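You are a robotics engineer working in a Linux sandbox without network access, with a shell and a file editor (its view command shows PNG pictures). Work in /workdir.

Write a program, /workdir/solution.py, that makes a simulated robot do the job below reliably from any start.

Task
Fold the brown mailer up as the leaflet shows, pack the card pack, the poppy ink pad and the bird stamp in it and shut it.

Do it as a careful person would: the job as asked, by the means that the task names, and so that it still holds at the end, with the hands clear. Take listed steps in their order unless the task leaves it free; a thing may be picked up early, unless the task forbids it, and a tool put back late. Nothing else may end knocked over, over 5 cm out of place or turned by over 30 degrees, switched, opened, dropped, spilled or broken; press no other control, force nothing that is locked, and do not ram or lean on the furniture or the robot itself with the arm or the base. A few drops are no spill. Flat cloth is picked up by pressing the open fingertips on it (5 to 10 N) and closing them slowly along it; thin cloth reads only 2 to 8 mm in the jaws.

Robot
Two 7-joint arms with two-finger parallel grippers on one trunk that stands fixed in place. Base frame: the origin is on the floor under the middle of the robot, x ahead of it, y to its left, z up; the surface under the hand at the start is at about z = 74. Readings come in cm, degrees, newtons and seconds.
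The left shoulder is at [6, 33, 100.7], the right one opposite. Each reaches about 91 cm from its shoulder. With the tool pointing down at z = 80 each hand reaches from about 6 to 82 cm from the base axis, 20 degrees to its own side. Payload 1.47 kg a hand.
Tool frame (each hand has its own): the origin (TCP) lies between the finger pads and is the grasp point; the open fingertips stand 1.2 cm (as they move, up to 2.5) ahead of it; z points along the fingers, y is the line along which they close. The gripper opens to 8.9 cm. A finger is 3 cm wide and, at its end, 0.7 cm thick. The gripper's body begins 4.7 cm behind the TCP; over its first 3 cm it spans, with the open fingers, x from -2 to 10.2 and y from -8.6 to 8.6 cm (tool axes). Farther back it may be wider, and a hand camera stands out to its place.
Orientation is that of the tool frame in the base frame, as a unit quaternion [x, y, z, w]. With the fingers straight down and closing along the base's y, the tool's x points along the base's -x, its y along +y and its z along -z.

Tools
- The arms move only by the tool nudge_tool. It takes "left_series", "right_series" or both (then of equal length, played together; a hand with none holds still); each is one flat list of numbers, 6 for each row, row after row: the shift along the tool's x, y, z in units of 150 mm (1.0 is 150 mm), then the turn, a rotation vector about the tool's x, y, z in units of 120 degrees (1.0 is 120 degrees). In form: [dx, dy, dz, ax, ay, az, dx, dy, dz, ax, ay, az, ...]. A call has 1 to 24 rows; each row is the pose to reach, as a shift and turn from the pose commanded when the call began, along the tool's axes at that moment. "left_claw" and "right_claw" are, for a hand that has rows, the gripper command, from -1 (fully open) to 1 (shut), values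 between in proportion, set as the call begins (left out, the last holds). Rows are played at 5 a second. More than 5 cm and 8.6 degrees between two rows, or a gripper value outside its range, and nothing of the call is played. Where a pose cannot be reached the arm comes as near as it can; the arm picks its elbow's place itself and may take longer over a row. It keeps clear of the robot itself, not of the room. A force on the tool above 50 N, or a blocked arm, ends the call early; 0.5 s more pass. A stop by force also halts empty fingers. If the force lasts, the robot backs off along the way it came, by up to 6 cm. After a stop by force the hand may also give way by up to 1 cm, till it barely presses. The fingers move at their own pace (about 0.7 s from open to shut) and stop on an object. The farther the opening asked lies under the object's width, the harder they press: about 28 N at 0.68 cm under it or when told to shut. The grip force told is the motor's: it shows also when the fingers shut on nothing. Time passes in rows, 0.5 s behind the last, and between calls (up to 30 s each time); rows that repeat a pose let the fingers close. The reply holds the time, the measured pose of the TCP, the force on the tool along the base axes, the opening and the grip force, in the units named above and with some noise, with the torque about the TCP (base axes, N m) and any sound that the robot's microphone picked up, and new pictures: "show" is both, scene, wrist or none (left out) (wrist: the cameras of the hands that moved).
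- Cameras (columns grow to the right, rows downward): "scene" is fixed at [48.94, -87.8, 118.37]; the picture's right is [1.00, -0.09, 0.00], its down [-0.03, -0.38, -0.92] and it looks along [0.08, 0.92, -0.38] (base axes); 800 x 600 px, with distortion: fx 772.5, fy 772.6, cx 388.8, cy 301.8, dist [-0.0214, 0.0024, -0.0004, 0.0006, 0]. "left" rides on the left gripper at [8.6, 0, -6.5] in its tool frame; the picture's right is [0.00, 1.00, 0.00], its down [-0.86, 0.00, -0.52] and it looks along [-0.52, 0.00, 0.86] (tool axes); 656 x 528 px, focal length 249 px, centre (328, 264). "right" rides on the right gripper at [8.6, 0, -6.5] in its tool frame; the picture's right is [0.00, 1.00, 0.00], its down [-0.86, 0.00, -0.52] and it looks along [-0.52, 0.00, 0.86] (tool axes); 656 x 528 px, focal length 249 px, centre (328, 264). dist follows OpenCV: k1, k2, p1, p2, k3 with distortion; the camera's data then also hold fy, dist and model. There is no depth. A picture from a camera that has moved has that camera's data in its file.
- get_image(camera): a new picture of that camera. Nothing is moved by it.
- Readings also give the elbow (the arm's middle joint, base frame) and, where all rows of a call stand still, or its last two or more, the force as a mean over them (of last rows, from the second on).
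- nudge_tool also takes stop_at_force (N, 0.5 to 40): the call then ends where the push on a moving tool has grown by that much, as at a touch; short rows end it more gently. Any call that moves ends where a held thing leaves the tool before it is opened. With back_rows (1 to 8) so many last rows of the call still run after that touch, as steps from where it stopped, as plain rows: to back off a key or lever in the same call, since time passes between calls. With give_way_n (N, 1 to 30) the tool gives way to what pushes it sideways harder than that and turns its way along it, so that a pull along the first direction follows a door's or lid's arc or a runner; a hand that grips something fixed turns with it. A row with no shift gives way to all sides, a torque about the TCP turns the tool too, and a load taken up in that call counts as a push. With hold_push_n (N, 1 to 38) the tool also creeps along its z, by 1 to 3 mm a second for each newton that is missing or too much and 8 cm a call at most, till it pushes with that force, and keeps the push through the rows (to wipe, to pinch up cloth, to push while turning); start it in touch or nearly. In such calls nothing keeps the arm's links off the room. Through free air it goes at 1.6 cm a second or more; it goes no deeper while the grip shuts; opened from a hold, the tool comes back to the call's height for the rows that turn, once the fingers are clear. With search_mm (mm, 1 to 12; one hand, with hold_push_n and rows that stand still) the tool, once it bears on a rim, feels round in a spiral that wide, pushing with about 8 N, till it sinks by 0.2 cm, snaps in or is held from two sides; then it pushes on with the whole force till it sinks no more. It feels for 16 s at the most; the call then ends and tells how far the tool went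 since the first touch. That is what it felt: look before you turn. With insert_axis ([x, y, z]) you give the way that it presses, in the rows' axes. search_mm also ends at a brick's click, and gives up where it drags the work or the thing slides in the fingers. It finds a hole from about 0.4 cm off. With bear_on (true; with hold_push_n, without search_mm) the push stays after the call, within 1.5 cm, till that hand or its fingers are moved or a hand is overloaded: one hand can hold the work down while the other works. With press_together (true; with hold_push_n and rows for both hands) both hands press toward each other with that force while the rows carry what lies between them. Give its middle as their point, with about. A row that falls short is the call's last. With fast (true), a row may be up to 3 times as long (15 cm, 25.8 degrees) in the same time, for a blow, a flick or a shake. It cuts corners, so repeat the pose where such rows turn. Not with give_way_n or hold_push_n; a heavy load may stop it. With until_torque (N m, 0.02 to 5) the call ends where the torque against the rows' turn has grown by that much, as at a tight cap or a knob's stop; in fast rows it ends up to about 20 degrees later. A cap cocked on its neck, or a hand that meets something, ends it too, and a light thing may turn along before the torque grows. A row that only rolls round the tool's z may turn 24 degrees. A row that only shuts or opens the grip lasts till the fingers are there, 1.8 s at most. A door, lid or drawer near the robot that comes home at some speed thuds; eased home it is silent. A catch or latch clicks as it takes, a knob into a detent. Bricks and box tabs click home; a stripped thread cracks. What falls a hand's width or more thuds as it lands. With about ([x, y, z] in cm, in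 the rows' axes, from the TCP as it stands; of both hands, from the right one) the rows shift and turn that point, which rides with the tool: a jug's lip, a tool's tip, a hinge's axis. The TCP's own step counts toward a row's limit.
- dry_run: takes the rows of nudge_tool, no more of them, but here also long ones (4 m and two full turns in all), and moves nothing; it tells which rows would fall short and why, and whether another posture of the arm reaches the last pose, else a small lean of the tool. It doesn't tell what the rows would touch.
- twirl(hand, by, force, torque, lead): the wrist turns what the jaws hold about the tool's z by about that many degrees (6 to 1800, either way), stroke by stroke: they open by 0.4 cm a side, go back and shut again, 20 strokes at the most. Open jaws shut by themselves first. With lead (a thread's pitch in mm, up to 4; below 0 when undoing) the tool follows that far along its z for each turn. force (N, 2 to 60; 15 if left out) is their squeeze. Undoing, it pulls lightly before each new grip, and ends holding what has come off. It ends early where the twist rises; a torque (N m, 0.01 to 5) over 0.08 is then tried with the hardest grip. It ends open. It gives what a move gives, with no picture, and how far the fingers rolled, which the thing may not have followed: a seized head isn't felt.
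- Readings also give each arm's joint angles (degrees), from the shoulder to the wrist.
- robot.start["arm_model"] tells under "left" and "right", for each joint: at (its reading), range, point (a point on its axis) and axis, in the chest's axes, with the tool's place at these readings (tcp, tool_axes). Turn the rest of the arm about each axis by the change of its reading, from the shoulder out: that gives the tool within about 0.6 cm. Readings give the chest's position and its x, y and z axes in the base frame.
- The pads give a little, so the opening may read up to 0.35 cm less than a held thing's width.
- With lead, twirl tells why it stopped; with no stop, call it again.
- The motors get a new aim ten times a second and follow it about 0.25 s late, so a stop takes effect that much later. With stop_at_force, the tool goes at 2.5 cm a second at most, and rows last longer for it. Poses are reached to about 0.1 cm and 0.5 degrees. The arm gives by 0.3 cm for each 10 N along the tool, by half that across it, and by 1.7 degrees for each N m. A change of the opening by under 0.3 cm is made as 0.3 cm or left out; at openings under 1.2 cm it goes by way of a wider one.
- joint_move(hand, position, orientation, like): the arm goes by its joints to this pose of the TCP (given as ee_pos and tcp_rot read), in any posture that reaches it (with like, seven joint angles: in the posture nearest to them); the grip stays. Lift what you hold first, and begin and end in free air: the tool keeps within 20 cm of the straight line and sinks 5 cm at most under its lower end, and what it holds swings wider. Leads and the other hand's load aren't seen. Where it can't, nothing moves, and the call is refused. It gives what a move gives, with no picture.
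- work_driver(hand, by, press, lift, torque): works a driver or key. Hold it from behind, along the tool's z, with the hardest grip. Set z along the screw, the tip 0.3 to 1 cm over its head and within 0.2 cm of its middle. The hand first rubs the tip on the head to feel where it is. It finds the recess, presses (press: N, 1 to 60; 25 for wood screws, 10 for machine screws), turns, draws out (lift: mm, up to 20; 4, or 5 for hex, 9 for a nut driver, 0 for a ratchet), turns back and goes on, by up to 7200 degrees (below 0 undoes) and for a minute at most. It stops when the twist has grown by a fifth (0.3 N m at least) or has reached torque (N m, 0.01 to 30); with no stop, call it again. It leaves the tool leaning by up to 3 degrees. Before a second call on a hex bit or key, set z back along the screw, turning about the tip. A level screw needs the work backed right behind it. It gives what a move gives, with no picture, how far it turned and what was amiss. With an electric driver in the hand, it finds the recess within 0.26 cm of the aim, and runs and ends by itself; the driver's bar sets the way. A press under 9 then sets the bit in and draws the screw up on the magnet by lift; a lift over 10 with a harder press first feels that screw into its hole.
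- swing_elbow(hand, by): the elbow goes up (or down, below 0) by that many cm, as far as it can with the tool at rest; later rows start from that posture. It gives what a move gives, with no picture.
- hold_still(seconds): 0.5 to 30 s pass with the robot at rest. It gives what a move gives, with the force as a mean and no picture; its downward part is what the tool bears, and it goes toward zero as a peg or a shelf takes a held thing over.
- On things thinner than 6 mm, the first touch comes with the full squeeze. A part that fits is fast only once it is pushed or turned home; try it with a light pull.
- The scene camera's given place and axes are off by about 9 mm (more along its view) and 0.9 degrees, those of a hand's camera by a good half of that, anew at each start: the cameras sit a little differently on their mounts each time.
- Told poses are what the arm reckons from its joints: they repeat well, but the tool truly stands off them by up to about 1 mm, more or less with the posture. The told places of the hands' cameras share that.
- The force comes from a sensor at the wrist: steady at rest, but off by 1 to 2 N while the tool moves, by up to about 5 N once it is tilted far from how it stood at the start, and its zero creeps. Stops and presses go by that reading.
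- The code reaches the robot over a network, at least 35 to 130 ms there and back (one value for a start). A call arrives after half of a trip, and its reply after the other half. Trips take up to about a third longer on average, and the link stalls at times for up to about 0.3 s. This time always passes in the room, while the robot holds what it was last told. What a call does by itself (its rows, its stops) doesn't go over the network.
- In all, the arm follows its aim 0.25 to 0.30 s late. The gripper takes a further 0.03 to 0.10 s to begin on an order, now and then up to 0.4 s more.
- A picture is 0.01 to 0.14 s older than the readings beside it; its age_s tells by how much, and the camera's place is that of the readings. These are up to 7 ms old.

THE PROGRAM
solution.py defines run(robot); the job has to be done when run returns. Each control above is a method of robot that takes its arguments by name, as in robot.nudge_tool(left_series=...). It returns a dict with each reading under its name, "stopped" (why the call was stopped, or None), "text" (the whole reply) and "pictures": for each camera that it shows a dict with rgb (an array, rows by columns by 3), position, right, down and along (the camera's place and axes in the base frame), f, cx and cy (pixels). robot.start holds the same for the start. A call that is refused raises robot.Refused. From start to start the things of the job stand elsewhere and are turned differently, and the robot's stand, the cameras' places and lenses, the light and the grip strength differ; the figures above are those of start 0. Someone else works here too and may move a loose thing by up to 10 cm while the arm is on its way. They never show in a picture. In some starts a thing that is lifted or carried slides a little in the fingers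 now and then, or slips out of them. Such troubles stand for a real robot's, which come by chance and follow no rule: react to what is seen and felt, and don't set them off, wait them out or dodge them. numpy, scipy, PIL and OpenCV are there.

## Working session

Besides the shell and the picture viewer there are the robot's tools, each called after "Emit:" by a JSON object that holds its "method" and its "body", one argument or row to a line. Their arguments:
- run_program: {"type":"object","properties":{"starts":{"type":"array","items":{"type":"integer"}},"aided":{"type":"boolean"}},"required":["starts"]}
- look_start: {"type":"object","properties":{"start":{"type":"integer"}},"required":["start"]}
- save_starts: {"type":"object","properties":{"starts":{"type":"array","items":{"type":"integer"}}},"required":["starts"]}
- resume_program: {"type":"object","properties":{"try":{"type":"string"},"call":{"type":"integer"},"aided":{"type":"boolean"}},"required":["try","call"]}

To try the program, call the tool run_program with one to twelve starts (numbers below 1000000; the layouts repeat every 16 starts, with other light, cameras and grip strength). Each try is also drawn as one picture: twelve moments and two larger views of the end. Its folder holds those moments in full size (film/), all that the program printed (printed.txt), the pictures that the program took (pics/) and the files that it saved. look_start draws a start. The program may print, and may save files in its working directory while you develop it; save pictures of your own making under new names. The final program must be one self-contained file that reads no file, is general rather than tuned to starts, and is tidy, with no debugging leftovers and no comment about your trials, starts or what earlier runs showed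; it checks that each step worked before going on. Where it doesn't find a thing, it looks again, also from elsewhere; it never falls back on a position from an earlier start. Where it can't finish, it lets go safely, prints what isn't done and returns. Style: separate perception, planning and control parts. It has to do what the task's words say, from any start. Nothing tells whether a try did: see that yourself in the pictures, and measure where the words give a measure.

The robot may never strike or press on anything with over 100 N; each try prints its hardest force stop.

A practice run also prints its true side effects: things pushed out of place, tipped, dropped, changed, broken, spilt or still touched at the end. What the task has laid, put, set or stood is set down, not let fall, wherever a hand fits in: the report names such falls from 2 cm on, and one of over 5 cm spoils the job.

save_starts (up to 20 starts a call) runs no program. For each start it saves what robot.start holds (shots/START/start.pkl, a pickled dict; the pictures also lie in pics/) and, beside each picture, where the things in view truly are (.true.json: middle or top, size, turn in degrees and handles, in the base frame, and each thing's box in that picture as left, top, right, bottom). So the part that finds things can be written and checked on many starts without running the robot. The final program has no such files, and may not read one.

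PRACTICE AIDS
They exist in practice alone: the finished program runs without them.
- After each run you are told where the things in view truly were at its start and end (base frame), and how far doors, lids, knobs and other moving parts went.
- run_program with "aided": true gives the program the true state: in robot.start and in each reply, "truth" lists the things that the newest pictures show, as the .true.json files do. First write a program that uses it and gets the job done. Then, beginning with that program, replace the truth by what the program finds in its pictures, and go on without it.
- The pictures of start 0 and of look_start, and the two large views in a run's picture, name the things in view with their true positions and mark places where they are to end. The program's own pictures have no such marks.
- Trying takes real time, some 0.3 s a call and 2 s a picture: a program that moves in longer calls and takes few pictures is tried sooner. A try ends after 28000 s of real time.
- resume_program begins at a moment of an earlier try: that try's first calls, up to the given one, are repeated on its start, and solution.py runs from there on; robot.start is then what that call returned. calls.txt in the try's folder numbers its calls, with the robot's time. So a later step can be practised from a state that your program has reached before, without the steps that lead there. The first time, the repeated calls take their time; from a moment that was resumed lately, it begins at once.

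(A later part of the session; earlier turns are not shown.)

```bash
cd /workdir && sed -n 300,600p src/e_job.py; cat dev/dbg2.py dev/vis.py dev/t11.py dev/t12.py
```

```text
        require(min(map(self.angle, ears)) > 60, f"a {hand} ear does not stay folded")

    def hold_left_ears(self):
        """Stands the back wall as steep as the front wall and keeps both so by their left ears."""
        self.hold_front_wall("right")
        arms, box = self.arms, self.box
        arms.go("left", box.hand("left", (-16, -2, 18), (-20, 0), 70))
        arms.take_posture("left", POSTURES["left"])
        arms.go("left", box.hand("left", (-14, -1, 14), (-10, -6)), ear_hold_pose(box, 10, -10.2),
                ear_hold_pose(box, 3, -10), opening=5)
        self.holding["left"] = "ears"
        arms.go("left", ear_hold_pose(box, 1.2, -10))
        arms.go("left", pressing(ear_hold_pose(box, 0.3, -10), 10), step=0.5)
        self.release("right")
        arms.go("right", *beside_lid_path(box, 58), opening=0)
        arms.go("right", *[behind_lid_pose(box, angle) for angle in (*np.linspace(60, 94, 6), 84)])
        arms.go("left", ear_hold_pose(box, 1.7))
        require(arms.grip("left", 0, 4) > 0.15, "the fingers missed the left ears")
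        arms.go("right", behind_lid_pose(box, 76), behind_lid_pose(box, 76, 22), watch_pose(box, "right"))
        arms.take_posture("right", POSTURES["right"])
        self.expect({"left front ear": 90, "left back ear": 90})
        self.look({"front wall": 83, "back wall": 82}, 4)
        require(self.angle("back wall") > 79, "the fingers missed the left back ear")

    # ---- side walls

    def raise_side(self, hand, pivot, degrees):
        """Lifts a side up against its ears. If it lies flat, the other hand tips the
        mailer so that a finger gets under it."""
        arms, other, wall = self.arms, OTHER[hand], SideWall(self.box, hand)
        seat, flat = arms.aim[other], self.angle(f"{hand} outer wall") < 25
        arms.move({other: [wall.tipping(seat, pivot, degrees * flat)], hand: wall.beside_path()}, openings={hand: 0})
        arms.go(hand, wall.pose(22, 3, 58, 90))
        arms.go(other, wall.tipping(seat, pivot, degrees * flat / 2), seat)
        self.mark("seated")
        arms.go(hand, *wall.raising_path())
        self.expect({f"{hand} front ear": 90, f"{hand} back ear": 90, f"{hand} outer wall": 88})
        require(arms.opening(other) > 0.15, "the mailer slipped out of the fingers")
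        self.look({f"{hand} wall top": self.angle(f"{hand} wall top") + 4}, 4)

    def roll_side(self, hand):
        """Rolls a raised side over its ears and holds it shut."""
        arms, wall = self.arms, SideWall(self.box, hand)
        arms.go(hand, *wall.creasing_path(), step=0.6)
        self.mark("creased")
        arms.go(hand, *wall.leaving_path())
        arms.go(hand, *wall.gathering_path(), opening=6)
        arms.go(hand, *wall.rolling_path(), step=1)
        for opening, poses in wall.closing_moves():
            arms.go(hand, *poses, opening=opening)
        self.holding[hand] = "side wall"
        self.expect({f"{hand} outer wall": 90, f"{hand} wall top": 85, f"{hand} inner wall": 95})
        self.mark("closed")
        require(0.8 < arms.opening(hand) < 1.1, f"the {hand} side wall did not roll over the ears")

    def lock_side(self, hand, clicks_before):
        """Presses the rolled wall with the palm until both tabs have clicked into the floor."""
        arms, wall = self.arms, SideWall(self.box, hand)
        for opening, force in ((1.25, 24), (1.05, 32), (1.1, 38), (1.0, 42)):
            arms.grip(hand, opening)
            arms.go(hand, pressing(wall.astride(0.6), force), step=0.4)
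            self.mark("palm")
            arms.go(hand, wall.astride(1.6))
            if arms.clicks >= clicks_before + 2:
                return
            arms.grip(hand, 1.5)
            if self.holding["left"] == "ears":
                arms.push_down("left", 0.3, 28)
        raise Trouble(f"the {hand} side wall does not click home")

    def fold_right_side(self):
        arms, clicks = self.arms, self.arms.clicks
        self.hold_left_ears()
        unloaded = arms.force("left")[2]
        self.raise_side("right", 25, 8)
        require(abs(arms.force("left")[2] - unloaded) < 5, "the mailer slid in the fingers")
        arms.push_down("left", 0.42, 30)
        self.expect({"front wall": 87, "back wall": 88})
        self.mark("screwed")
        self.roll_side("right")
        self.lock_side("right", clicks)
        arms.grip("right", 0, 4)
        arms.go("right", pressing(arms.aim["right"], 4))

    def fold_left_side(self):
        clicks = self.arms.clicks
        self.hold_right_wall()
        self.release("left")
        self.look({"left front ear": 84, "left back ear": 80}, 5)
        self.raise_side("left", 9.98, 10)
        self.roll_side("left")
        self.lock_side("left", clicks)
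        self.release("left")

    def slide_box(self):
        """Takes the box by its right wall to where both arms reach it."""
        self.place = packing_place(self.bench)
        self.hold_right_wall()
        self.look()
        self.slide_to_place("right")
        self.arms.go("left", watch_pose(self.box, "left"))
        self.release("right")
        shift, turn = apart(self.look({"back wall": 86}, 3), self.place)
        require(shift < 1.5 and turn < 5, "the box did not come along")

    # ---- packing

    def find(self, name, level):
        return find_thing(self.views(["right"])[0], name, level)

    def search(self, name):
        for pose in goods_search_poses():
            self.arms.take_posture("right", GOODS_POSTURE, pose)
            thing = self.find(name, TABLE + TRAY_FLOOR)
            if thing:
                return thing
        raise Trouble(f"the {name} was not found")

    def choose_grasp(self, name, thing):
        grasp = plan_grasp(thing, GOODS[name], self.shoulder, self.box)
        require(grasp, f"the {name} is out of reach")
        return grasp

    def pick(self, name, thing):
        """Looks once more from close above the thing, and grips it if it still lies there."""
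        arms = self.arms
        for _ in range(5):
            grasp = self.choose_grasp(name, thing)
            arms.go("right", grasp.taking(7), opening=grasp.width + 1.8)
            seen = self.find(name, TABLE + TRAY_FLOOR) or self.search(name)
            near, thing = apart(seen, thing)[0] < 2, seen
            if near:
                grasp = self.choose_grasp(name, thing)
                arms.go("right", grasp.taking(3), opening=grasp.width + 1.8)
                arms.go("right", grasp.taking(0.3), step=1, stop_at_force=8)
                if abs(arms.grip("right", grasp.width - 0.4) - grasp.width) < 0.25:
                    self.holding["right"] = name
                    return grasp
                arms.grip("right", grasp.width + 1.8)
                arms.go("right", grasp.taking(7))
        raise Trouble(f"the {name} could not be gripped")

    def set_down(self, lowest):
        """Lowers the right hand toward this pose until its load rests, and opens it."""
        arms = self.arms
        arms.go("right", lowest, step=0.3, stop_at_force=4)
        self.holding["right"] = None
        arms.grip("right", arms.opening("right") + 1, 2)

    def carry_in(self, grasp):
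        """Takes what the right hand holds into the box. False if it slips out on the way."""
        arms, box = self.arms, self.box
        path = carrying_path(box, grasp)
        for poses in (path, [grasp.carrying(box, (0, 0.3, self.stack_height + 1.2))]):
            arms.go("right", *poses)
            self.mark("carried")
            held = arms.opening("right") > grasp.width - 0.25
            if not held:
                self.holding["right"] = None
                break
        else:
            self.set_down(grasp.carrying(box, (0, 0.3, CARD - 0.7)))
        arms.go("right", path[-1])
        return held

    def seen_in_box(self, name):
        view = self.views(["right"])[0]
        things = [find_thing(view, name, TABLE + height) for height in (CARD, self.stack_height)]
        return any(thing and lies_within(self.box, thing) for thing in things)

    def fetch(self, name, thing):
        """True if the thing has come into the box."""
        grasp = self.pick(name, thing)
        self.look(hands=["left"])
        packed = self.carry_in(grasp) or self.seen_in_box(name)
        self.arms.go("right", *leaving_box_path(self.box))
        return packed

    def pack(self, name):
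        """Stacks one of the goods in the middle of the box; if it slips out on the way, fetches it again."""
        for _ in range(4):
            thing = self.search(name)
            if lies_within(self.box, thing) or self.fetch(name, thing):
                self.stack_height += GOODS[name][2]
                return
        raise Trouble(f"the {name} keeps slipping out")

    # ---- the lid

    def fold_tuck_flap(self):
        arms = self.arms
        arms.go("right", watch_pose(self.box, "right"))
        self.hold_front_wall("left")
        box, back_wall, flap = self.box, self.angle("back wall"), self.angle("tuck flap")
        start = tuck_pose(box, flap, back_wall)
        arms.go("right", *tuck_approach(box), start.backed(7), opening=6)
        arms.take_posture("right", TUCK_POSTURE)
        arms.go("right", start)
        require(arms.grip("right", 0, 4) > 0.15, "the fingers missed the tuck flap")
        arms.go("right", *[tuck_pose(box, angle, back_wall) for angle in np.linspace(flap, 116, 17)])
        arms.wait(8)
        arms.go("right", *[tuck_pose(box, angle, back_wall) for angle in np.linspace(110, 67, 7)])
        arms.grip("right", 3)
        arms.go("right", arms.aim["right"].backed(7), box.hand("right", (24, 2, 22), (55, 0), 100))
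        arms.take_posture("right", POSTURES["right"])
        self.look({"tuck flap": 66})
        require(self.angle("tuck flap") > 50, "the tuck flap does not stay folded")

    def fold_wing(self, hand):
        self.hold_front_wall(OTHER[hand])
        arms, box, side = self.arms, self.box, SIDE[hand]
        start = wing_pose(box, hand, 0, gap=2)
        arms.go(hand, box.hand(hand, (side * 24, 6, 17), (side * 58, 5), 90), start.backed(5), start, opening=0)
        arms.go(hand, *[wing_pose(box, hand, angle) for angle in np.linspace(10, 160, 15)])
        arms.wait(8)
        arms.go(hand, *[wing_pose(box, hand, angle, force=0) for angle in np.linspace(150, 80, 7)])
        arms.go(hand, box.hand(hand, (side * 22, 0, 16), (side * 55, 0), 90))
        self.look({f"{hand} lid wing": 92})
        require(self.angle(f"{hand} lid wing") > 78, f"the {hand} wing does not stay folded")

    def hold_wall_top(self):
        arms, box = self.arms, self.box
        arms.go("right", *top_hold_approach(box), top_hold_pose(box, 0.7), opening=5)
        unloaded = arms.force("right")[2]
        arms.go("right", pressing(top_hold_pose(box, 0), 18), step=0.5)
        self.holding["right"] = "wall top"
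        return unloaded

    def tuck_lid_in(self, lid, unloaded):
        """The left hand tips the lid forward and steers the flap in behind the front wall."""
        arms, first = self.arms, np.clip(self.angle("lid") - 3, 0, 35)

        def push(*poses, **options):
            require(arms.force("right")[2] > unloaded + 5, "the fingers slid off the right wall")
            arms.go("left", *poses, **options)
            self.mark("steer")
            require(np.linalg.norm(arms.force("left")) < 13, "the tuck flap does not go in")

        start = lid.astride(first, 0.9)
        push(start.backed(7), start, opening=8.9)
        for angles in np.linspace(first, 35, 9).reshape(3, 3):
            push(*map(lid.astride, angles))
        push(*[lid.astride(37, opening=Lid.OPENING)] * 4, opening=Lid.OPENING)
        for pose in lid.steering_path():
            push(pose, step=0.5)

    def shut_lid(self):
        if self.angle("lid") < 25:
            self.hold_front_wall("right")
            self.release("right")
        arms, box = self.arms, self.look()
        lid, unloaded = Lid(box), self.hold_wall_top()
        arms.go("left", box.hand("left", (-18, -2, 27), (-10, 0), 200), opening=Lid.OPENING)
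        if self.angle("lid") < 65:
            self.tuck_lid_in(lid, unloaded)
        else:
            arms.go("left", lid.shut().raised(12), lid.shut().raised(5))
        arms.go("left", pressing(lid.shut(), 20), step=0.5)
        self.mark("pressed")
        arms.wait(20)
        arms.go("left", lid.shut().raised(2), step=0.5)
        arms.go("left", lid.shut().raised(10), box.hand("left", (-18, -2, 20), (-20, 0), 200), watch_pose(box, "left", 10))
        self.release("right")
        arms.go("right", watch_pose(box, "right", 10))
        arms.wait(5)
        self.expect({"tuck flap": 90, "left lid wing": 90, "right lid wing": 90})
        self.look({"lid": 75}, 10)
        require(self.angle("lid") + self.angle("back wall") > 172, "the lid is not shut")


def run(robot):
    job = Job(robot)
    steps = job.steps()
    for number, (_, step, hinges) in enumerate(steps):
        try:
            job.attempt(step, hinges)
        except Trouble as trouble:
            print(f"Stopped, as {trouble}. Not done: {', '.join(task for task, _, _ in steps[number:])}.")
            return
    print("The mailer is folded, packed and shut.")


# ---------------- dev only ----------------
import builtins, pickle, sys, traceback
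MOCK=globals().get('MOCK')
def print(*a,**k):
    if MOCK: return builtins.print(*a,**k)
    with open('log.txt','a') as f: builtins.print(*a,file=f,**k)
def r1(v): return '['+' '.join(f'{x:.1f}' for x in v)+']'
def r0(v): return '['+' '.join(f'{x:.0f}' for x in v)+']'
SH={'front wall':'F','back wall':'B','left front ear':'lfe','right front ear':'rfe','left back ear':'lbe','right back ear':'rbe','left outer wall':'lo','left wall top':'lt','left inner wall':'li','right outer wall':'ro','right wall top':'rt','right inner wall':'ri','lid':'lid','left lid wing':'lw','right lid wing':'rw','tuck flap':'tk'}
TRUTH={}; SEEN=set(); OLD={}; EXTRA=[]; STEP=['']; N=[0,0]
def note_truth(rep):
    for x in rep.get('truth') or []:
        n=x['name'].replace('brown mailer ',''); TRUTH[n]=x
        if rep.get('pictures'): SEEN.add(n)
_call=Arms.call
def _dbg_call(s,name,**a):
    rep=_call(s,name,**a); note_truth(rep); N[0]+=1
    for line in rep.get('text','').split('\n'):
        if line.strip() and not line.startswith(('t:','left_','right_','chest','left joints','right joints','truth','picture','taken')): EXTRA.append('<'+line[:75].replace('stopped in ','').replace('the ','')+'>')
    return rep
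Arms.call=_dbg_call
def true_mailer():
    t=TRUTH['brown mailer']; return Mailer(Frame(*t['centre'][:2],t['yaw']),{k:v['now'] for k,v in TRUTH.items() if 'now' in v and k in PANELS})
def log(job,tag):
    arms=job.arms; o=f"{STEP[0]}:{tag} #{N[0]} t{arms.reply['t']:.0f}"
    m=true_mailer().frame if 'brown mailer' in TRUTH else job.mailer and job.box
    for h in HANDS if m else ():
        w=arms.opening(h); F=arms.force(h); P=m.local(arms.pose(h).tip(w))
        if abs(P[0])<16 or np.linalg.norm(F)>2: o+=f" |{h[0]}{r1(P)} F{r0(F@m.axes)}"+(f' w{w}' if w>.1 else '')
    if 'brown mailer' in TRUTH:
        cur={SH.get(k,k):round(v['now']) for k,v in TRUTH.items() if 'now' in v}
        t=TRUTH['brown mailer']; cur['c']=(*t['centre'][:2],round(t['yaw']),t['tilt'])
        for g in GOODS:
            if g in TRUTH: cur[g.split()[-1]]=(*TRUTH[g]['centre'],round(TRUTH[g]['yaw']),TRUTH[g]['tilt'])
        ch={k:v for k,v in cur.items() if np.abs(np.subtract(v,OLD.get(k,0))).max()>(1 if k in SH.values() else .15)}
        OLD.update(ch); o+=' | '+' '.join(f'{k}={v}' for k,v in ch.items()).replace(', ',',')
    print(o,*EXTRA); EXTRA.clear()
Job.mark=lambda s,tag: log(s,tag)
LAST={}
_picture=Arms.picture
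def _dbg_picture(s,c):
    p=_picture(s,c); LAST[c]=p; return p
Arms.picture=_dbg_picture
def save(job,tag,**more):
    if MOCK: return LAST.clear()
    N[1]+=1; pics={c:{**p,'rgb':cv2.imencode('.png',p['rgb'])[1]} for c,p in LAST.items()}; LAST.clear()
    pickle.dump({'pics':pics,'truth':dict(TRUTH),'seen':set(SEEN),'mounts':{h:m.copy() for h,m in job.mounts.items()},'step':STEP[0],'call':N[0],
      'bench':job.bench and (*job.bench.origin[:2],job.bench.yaw),'mailer':job.mailer and (*job.box.origin[:2],job.box.yaw,dict(job.mailer.angles)),
      'reply':{k:v for k,v in job.arms.reply.items() if k not in('pictures','truth','text','arm_model')},**more},open(f'snap_{N[1]:02d}_{tag}.pkl','wb')); SEEN.clear()
_views=Job.views
def _dbg_views(s,hands=HANDS):
    v=_views(s,hands) if not MOCK else []
    if STEP[0]=='survey': save(s,'survey')
    elif sys._getframe(1).f_code.co_name=='look_around': save(s,'around')
    return v
Job.views=_dbg_views
_track=track_mailer
def track_mailer(views,mailer,doubts):
    if MOCK: log(JOB[0],'look'); return mailer
    save(JOB[0],'look',doubts=doubts); found=_track(views,mailer,doubts); tag=f'look{N[1]}'
    if 'brown mailer' in TRUTH:
        T=true_mailer()
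        if found:
            e=T.frame.local(found.frame.origin); dy=(found.frame.yaw-T.frame.yaw+180)%360-180
            tag+=f" e({e[0]:.1f},{e[1]:.1f},{dy:.0f}) a{agreement(views,found):.2f} "+' '.join(f'{SH[k]}{found.angles[k]-T.angles[k]:+.0f}' for k in SH if abs(found.angles[k]-T.angles[k])>(2.5 if k in doubts or k.endswith('t wall') or k=='back wall' else 8))
        else: tag+=' LOST'
        if USE_TRUTH: found=T
    elif found: tag+=f" ({found.frame.origin[0]:.1f},{found.frame.origin[1]:.1f},{found.frame.yaw:.0f}) a{agreement(views,found):.2f} "+' '.join(f'{SH[k]}={found.angles[k]:.0f}' for k in doubts)
    else: tag+=' LOST'
    log(JOB[0],tag); return found
_find=Job.find
def _dbg_find(s,name,level):
    if MOCK: return Frame(*MOCK_GOODS[name],level) 
    g=_find(s,name,level); save(s,'find',name=name,level=level); t=TRUTH.get(name); tag=f'find{N[1]} '
    if t:
        tag+='LOST' if g is None else f"e({g.origin[0]-t['centre'][0]:.1f},{g.origin[1]-t['centre'][1]:.1f},{(g.yaw-t['yaw']+90)%180-90:.0f})"
        if USE_TRUTH: g=Frame(*t['centre'][:2],t['yaw'],level)
    else: tag+='LOST' if g is None else f"({g.origin[0]:.1f},{g.origin[1]:.1f},{g.yaw:.0f})"
    log(s,tag); return g
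Job.find=_dbg_find
_let_go=Job.let_go
def _dbg_let_go(job):
    e=sys.exc_info()[1]
    print('TROUBLE',str(e)[:170],r0(job.arms.reply['left_joint angles']),r0(job.arms.reply['right_joint angles']),[f.name for f in traceback.extract_tb(sys.exc_info()[2])][1:4])
    if not MOCK:
        for c in ('scene',*HANDS): job.arms.picture(c)
        save(job,'abort'); log(job,'ABORT')
    _let_go(job); log(job,'free')
Job.let_go=_dbg_let_go
JOB=[]; USE_TRUTH=True; FIRST=0; STOP=99; STATE=None
def run(robot):
    job=Job(robot); JOB.append(job); note_truth(robot.start)
    if STATE:
        job.mounts={h:np.array(v) for h,v in STATE['mounts'].items()}; job.bench=Frame(*STATE['bench']); job.mailer=Mailer(Frame(*STATE['mailer'][:3]),STATE['mailer'][3]); N[0]=STATE['call']
        job.place=(packing_place if FIRST>7 else folding_place)(job.bench); job.stack_height=STATE.get('stack_height',CARD); job.holding=STATE['holding']
        for h,(p,R) in STATE['aim'].items(): job.arms.aim[h]=Pose(p,np.array(R))
    try:
        for k,(name,step,hinges) in enumerate(job.steps()):
            if not FIRST<=k<STOP: continue
            STEP[0]='survey' if k==0 else str(k)
            if k and not MOCK: pickle.dump({'mounts':{h:v.tolist() for h,v in job.mounts.items()},'bench':[*map(float,job.bench.origin[:2]),float(job.bench.yaw)],'mailer':[*map(float,job.box.origin[:2]),float(job.box.yaw),{n:float(v) for n,v in job.mailer.angles.items()}],'call':N[0],'holding':dict(job.holding),
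                'stack_height':job.stack_height,'aim':{h:(p.place.tolist(),p.axes.tolist()) for h,p in job.arms.aim.items()}},open(f'state_{k}.pkl','wb'))
            job.attempt(step,hinges)
        log(job,'DONE')
    except Trouble as e:
        print('GAVE UP',e)
FINE={}
_go=Arms.go
def _dbg_go(s,hand,*poses,**k):
    fn=sys._getframe(1).f_code.co_name
    if fn not in FINE or MOCK: return _go(s,hand,*poses,**k)
    n=FINE[fn]
    for i in range(0,len(poses),n):
        r=_go(s,hand,*poses[i:i+n],**k); log(JOB[0],f'L{sys._getframe(1).f_lineno}.{i}')
        if r: break
    return r
Arms.go=_dbg_go
import sys,glob,time; sys.path.insert(0,'/workdir/dev')
from snaps import *
import os
for f in os.environ.get('SRC','a_geo c_see').split(): exec(open(f'/workdir/src/{f}.py').read())
def views_of(s,mounts,cams=HANDS):
    r=s['reply']; hands={h:(Pose(r[h+'_ee_pos'],Rotation.from_quat(r[h+'_tcp_rot']).as_matrix()),r[h+'_width']) for h in HANDS}
    return [View(h,s['pics'][h],mounts[h],hands) for h in cams if h in s['pics']]
def true_mailer(s):
    T=s['truth']; t=T['brown mailer']
    return Mailer(Frame(*t['centre'][:2],t['yaw']),{k:v['now'] for k,v in T.items() if 'now' in v and k in PANELS})
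def overlay(view,m,z=2,reach=4):
    im=np.exp(view.colour)-4; im=np.clip(255*(np.clip(im,0,255)/255)**.8,0,255); im[view.clear<.5]=im[view.clear<.5]*.7+(0,0,50)
    im=cv2.resize(im.astype(np.uint8),None,fx=z,fy=z,interpolation=cv2.INTER_CUBIC); r=Rims(view,m)
    if len(r.points):
        off,sure=r.match(reach)
        for p,o,su in zip(r.pixels,r.outer,sure): cv2.circle(im,tuple(np.round((p+.5)*z-.5).astype(int).tolist()),1 if z<2 else 2,((0,255,0) if o else (0,255,255)) if su>.3 else (255,0,0) if o else (255,0,255),-1)
    return im
def err(m,t): return np.r_[t.frame.local(m.frame.origin)[:2],(m.frame.yaw-t.frame.yaw+180)%360-180]
exec(open('/workdir/dev/vis.py').read())
# python3 dev/t11.py run/snap ... : picture and brown map with the true outline
from PIL import Image
rows=[]
for a in sys.argv[1:]:
    run,sn=a.split('/'); s=next(s for s in snaps('runs/'+run) if sn in s['file']); m=true_mailer(s); V=views_of(s,s['mounts']); row=[]
    for v in V:
        row+=[overlay(v,m,1),np.dstack([v.brown*255]*3).astype(np.uint8)]; print(a,v.hand,round(agreement([v],m),2),v.mount.round(2))
    rows.append(np.hstack([cv2.resize(t,(328,264),interpolation=cv2.INTER_AREA) for t in row]))
Image.fromarray(np.vstack(rows)).save('v/m.png')
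exec(open('/workdir/dev/vis.py').read())
from multiprocessing import Pool
def one(run):
    R={'left':[],'right':[]}
    for s in snaps(run):
        if 'find' in s['file'] or 'abort' in s['file'] or 'brown mailer' not in s['truth']: continue
        m=true_mailer(s)
        if max(abs(v) for v in m.angles.values())>5: continue
        for v in views_of(s,s['mounts']):
            r=Rims(v,m)
            if r.outer.sum()<40: continue
            i,o=(v.read(v.warmth,v.project(r.points[r.outer]+k*r.across[r.outer])[0]) for k in(-1,1.2))
            w=v.warmth[(v.clear>.5)&(v.light>3.5)]
            R[v.hand].append((np.median(i),np.median(o),*np.percentile(w,[15,85])))
    o=run[5:].ljust(12)
    for h,x in R.items():
        x=np.array(x)
        if len(x): o+=f' |{h[0]} card {x[:,0].min():.2f}-{x[:,0].max():.2f} table {x[:,1].min():5.2f} {x[:,1].max():5.2f} d {(x[:,0]-x[:,1]).min():.2f}'
    return o
with Pool(8) as p: print('\n'.join(p.map(one,sorted(glob.glob('runs/05[23]_start*')+glob.glob('runs/048_start*')))))
```

```bash
cd /workdir && ls runs/053_start31 runs/053_start42 | head -80; cat runs/053_start31/log.txt | cut -c1-220; python3 dev/t12.py; cat dev/snaps.py; cat dev/ed.py
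```

```text
runs/053_start31:
calls.txt
film
film.png
log.txt
pics
printed.txt
snap_01_survey.pkl
snap_02_survey.pkl
snap_03_survey.pkl
snap_04_survey.pkl
snap_05_survey.pkl
snap_06_survey.pkl
snap_07_survey.pkl
snap_08_survey.pkl
snap_09_survey.pkl
snap_10_survey.pkl
snap_11_survey.pkl
snap_12_survey.pkl
snap_13_survey.pkl
snap_14_survey.pkl
snap_15_survey.pkl
snap_16_survey.pkl
snap_17_abort.pkl
snap_18_survey.pkl
snap_19_survey.pkl
snap_20_survey.pkl
snap_21_survey.pkl
snap_22_survey.pkl
snap_23_survey.pkl
snap_24_survey.pkl
snap_25_survey.pkl
snap_26_survey.pkl
snap_27_survey.pkl
snap_28_survey.pkl
snap_29_survey.pkl
snap_30_survey.pkl
snap_31_survey.pkl
snap_32_survey.pkl
snap_33_survey.pkl
snap_34_abort.pkl
snap_35_survey.pkl
snap_36_survey.pkl
snap_37_survey.pkl
snap_38_survey.pkl
snap_39_survey.pkl
snap_40_survey.pkl
snap_41_survey.pkl
snap_42_survey.pkl
snap_43_survey.pkl
snap_44_survey.pkl
snap_45_survey.pkl
snap_46_survey.pkl
snap_47_survey.pkl
snap_48_survey.pkl
snap_49_survey.pkl
snap_50_survey.pkl
snap_51_abort.pkl
solution.py

runs/053_start42:
calls.txt
film
film.png
log.txt
pics
printed.txt
snap_01_survey.pkl
snap_02_survey.pkl
snap_03_survey.pkl
snap_04_survey.pkl
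snap_05_look.pkl
snap_06_look.pkl
snap_07_look.pkl
snap_08_look.pkl
snap_09_abort.pkl
snap_10_around.pkl
snap_11_around.pkl
snap_12_around.pkl
snap_13_look.pkl
TROUBLE the flat mailer was not found [100 -64 -107 105 -24 63 -92] [-19 51 56 107 -6 24 -66] ['survey']
survey:ABORT #69 t81 |l[-15.3 3.6 7.0] F[1 0 -0] | c=(53.7,23.5,-89,0) pack=(70.5,-16.4,75.2,-80,0) pad=(61.6,-17.6,75.2,-87,0) stamp=(53.2,-18.7,75.3,-77,0)
survey:free #71 t85 | 
TROUBLE the flat mailer was not found [102 -60 -111 104 -19 62 -96] [-18 52 56 106 -7 23 -66] ['survey']
survey:ABORT #140 t162 |l[-15.7 3.5 7.0] F[1 -0 -0] | 
survey:free #142 t166 | 
TROUBLE the flat mailer was not found [101 -64 -107 104 -24 63 -92] [-19 51 56 107 -6 24 -66] ['survey']
survey:ABORT #211 t241 |l[-15.3 3.7 7.0] F[1 -0 0] | 
survey:free #213 t244 | 
GAVE UP the flat mailer was not found
048_start0   |l card 0.71-0.74 table  0.10  0.15 d 0.57 |r card 0.75-0.77 table  0.14  0.28 d 0.48
048_start1   |l card 0.62-0.63 table  0.00  0.03 d 0.61 |r card 0.71-0.73 table  0.10  0.11 d 0.60
048_start13  |l card 0.73-0.75 table  0.12  0.13 d 0.61 |r card 0.76-0.77 table  0.14  0.16 d 0.61
048_start15  |l card 0.65-0.65 table  0.05  0.06 d 0.59 |r card 0.71-0.71 table  0.11  0.13 d 0.58
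048_start7   |l card 0.72-0.73 table  0.11  0.12 d 0.60 |r card 0.69-0.71 table  0.09  0.11 d 0.59
048_start9   |l card 0.70-0.72 table  0.09  0.13 d 0.58 |r card 0.72-0.74 table  0.10  0.12 d 0.61
052_start0   |l card 0.72-0.74 table  0.10  0.15 d 0.57 |r card 0.75-0.77 table  0.14  0.27 d 0.49
052_start10  |l card 0.61-0.62 table  0.02  0.41 d 0.20 |r card 0.40-0.41 table -0.21 -0.19 d 0.59
052_start11  |l card 0.60-0.61 table  0.00  0.01 d 0.59 |r card 0.59-0.61 table -0.00  0.00 d 0.59
052_start12  |l card 0.60-0.62 table -0.01  0.00 d 0.60 |r card 0.72-0.73 table  0.10  0.11 d 0.61
052_start13  |l card 0.73-0.75 table  0.12  0.13 d 0.61 |r card 0.76-0.77 table  0.14  0.16 d 0.61
052_start2   |l card 0.71-0.73 table  0.09  0.17 d 0.54 |r card 0.68-0.70 table  0.06  0.07 d 0.62
052_start3   |l card 0.61-0.65 table  0.03  0.04 d 0.58 |r card 0.63-0.65 table  0.04  0.05 d 0.59
052_start4   |l card 0.81-0.82 table  0.19  0.22 d 0.60 |r card 0.69-0.71 table  0.07  0.18 d 0.52
053_start17  |l card 0.80-0.81 table  0.20  0.23 d 0.58 |r card 0.73-0.74 table  0.12  0.15 d 0.60
053_start21  |l card 0.70-0.72 table  0.09  0.11 d 0.60 |r card 0.68-0.70 table  0.08  0.11 d 0.58
053_start22  |l card 0.62-0.70 table  0.06  0.08 d 0.55 |r card 0.74-0.76 table  0.11  0.13 d 0.62
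053_start23  |l card 0.64-0.64 table  0.03  0.05 d 0.59 |r card 0.64-0.65 table  0.05  0.06 d 0.59
053_start24  |l card 0.68-0.69 table  0.08  0.09 d 0.59 |r card 0.64-0.70 table  0.09  0.11 d 0.54
053_start25  |l card 0.70-0.70 table  0.09  0.10 d 0.60 |r card 0.73-0.74 table  0.11  0.13 d 0.61
053_start30  |l card 0.58-0.60 table -0.03 -0.02 d 0.61 |r card 0.70-0.71 table  0.07  0.09 d 0.61
053_start31  |l card 0.32-0.33 table -0.28 -0.18 d 0.50 |r card 0.59-0.61 table -0.01  0.01 d 0.59
053_start42  |l card 0.48-0.51 table -0.12 -0.10 d 0.60 |r card 0.54-0.55 table -0.08 -0.04 d 0.59
import glob,pickle,cv2,numpy as np
def snaps(run,name='*'):
    for f in sorted(glob.glob(f'{run}/snap_*_{name}.pkl')):
        s=pickle.load(open(f,'rb')); s['file']=f
        for p in s['pics'].values(): p['rgb']=cv2.imdecode(p['rgb'],1)
        yield s
def montage(ims,n,path,scale=1):
    ims=[cv2.resize(i,(int(656*scale),int(528*scale)),interpolation=cv2.INTER_AREA) if scale else i for i in ims]
    while len(ims)%n: ims.append(ims[0]*0)
    cv2.imwrite(path,np.vstack([np.hstack(ims[i:i+n]) for i in range(0,len(ims),n)])[...,::-1])
C='src/c_see.py'; D='src/d_plan.py'; J='src/e_job.py'; B='src/b_ctl.py'; G='src/a_geo.py'; DBG='dev/dbg2.py'
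def sub(f,a,b):
    s=open(f).read(); assert s.count(a)==1,(f,a,s.count(a)); open(f,'w').write(s.replace(a,b))
def between(f,a,b,new):
    s=open(f).read(); assert s.count(a)==1,(f,a,s.count(a)); i=s.index(a); j=s.index(b,i+1) if b else len(s); open(f,'w').write(s[:i]+new+s[j:])
```

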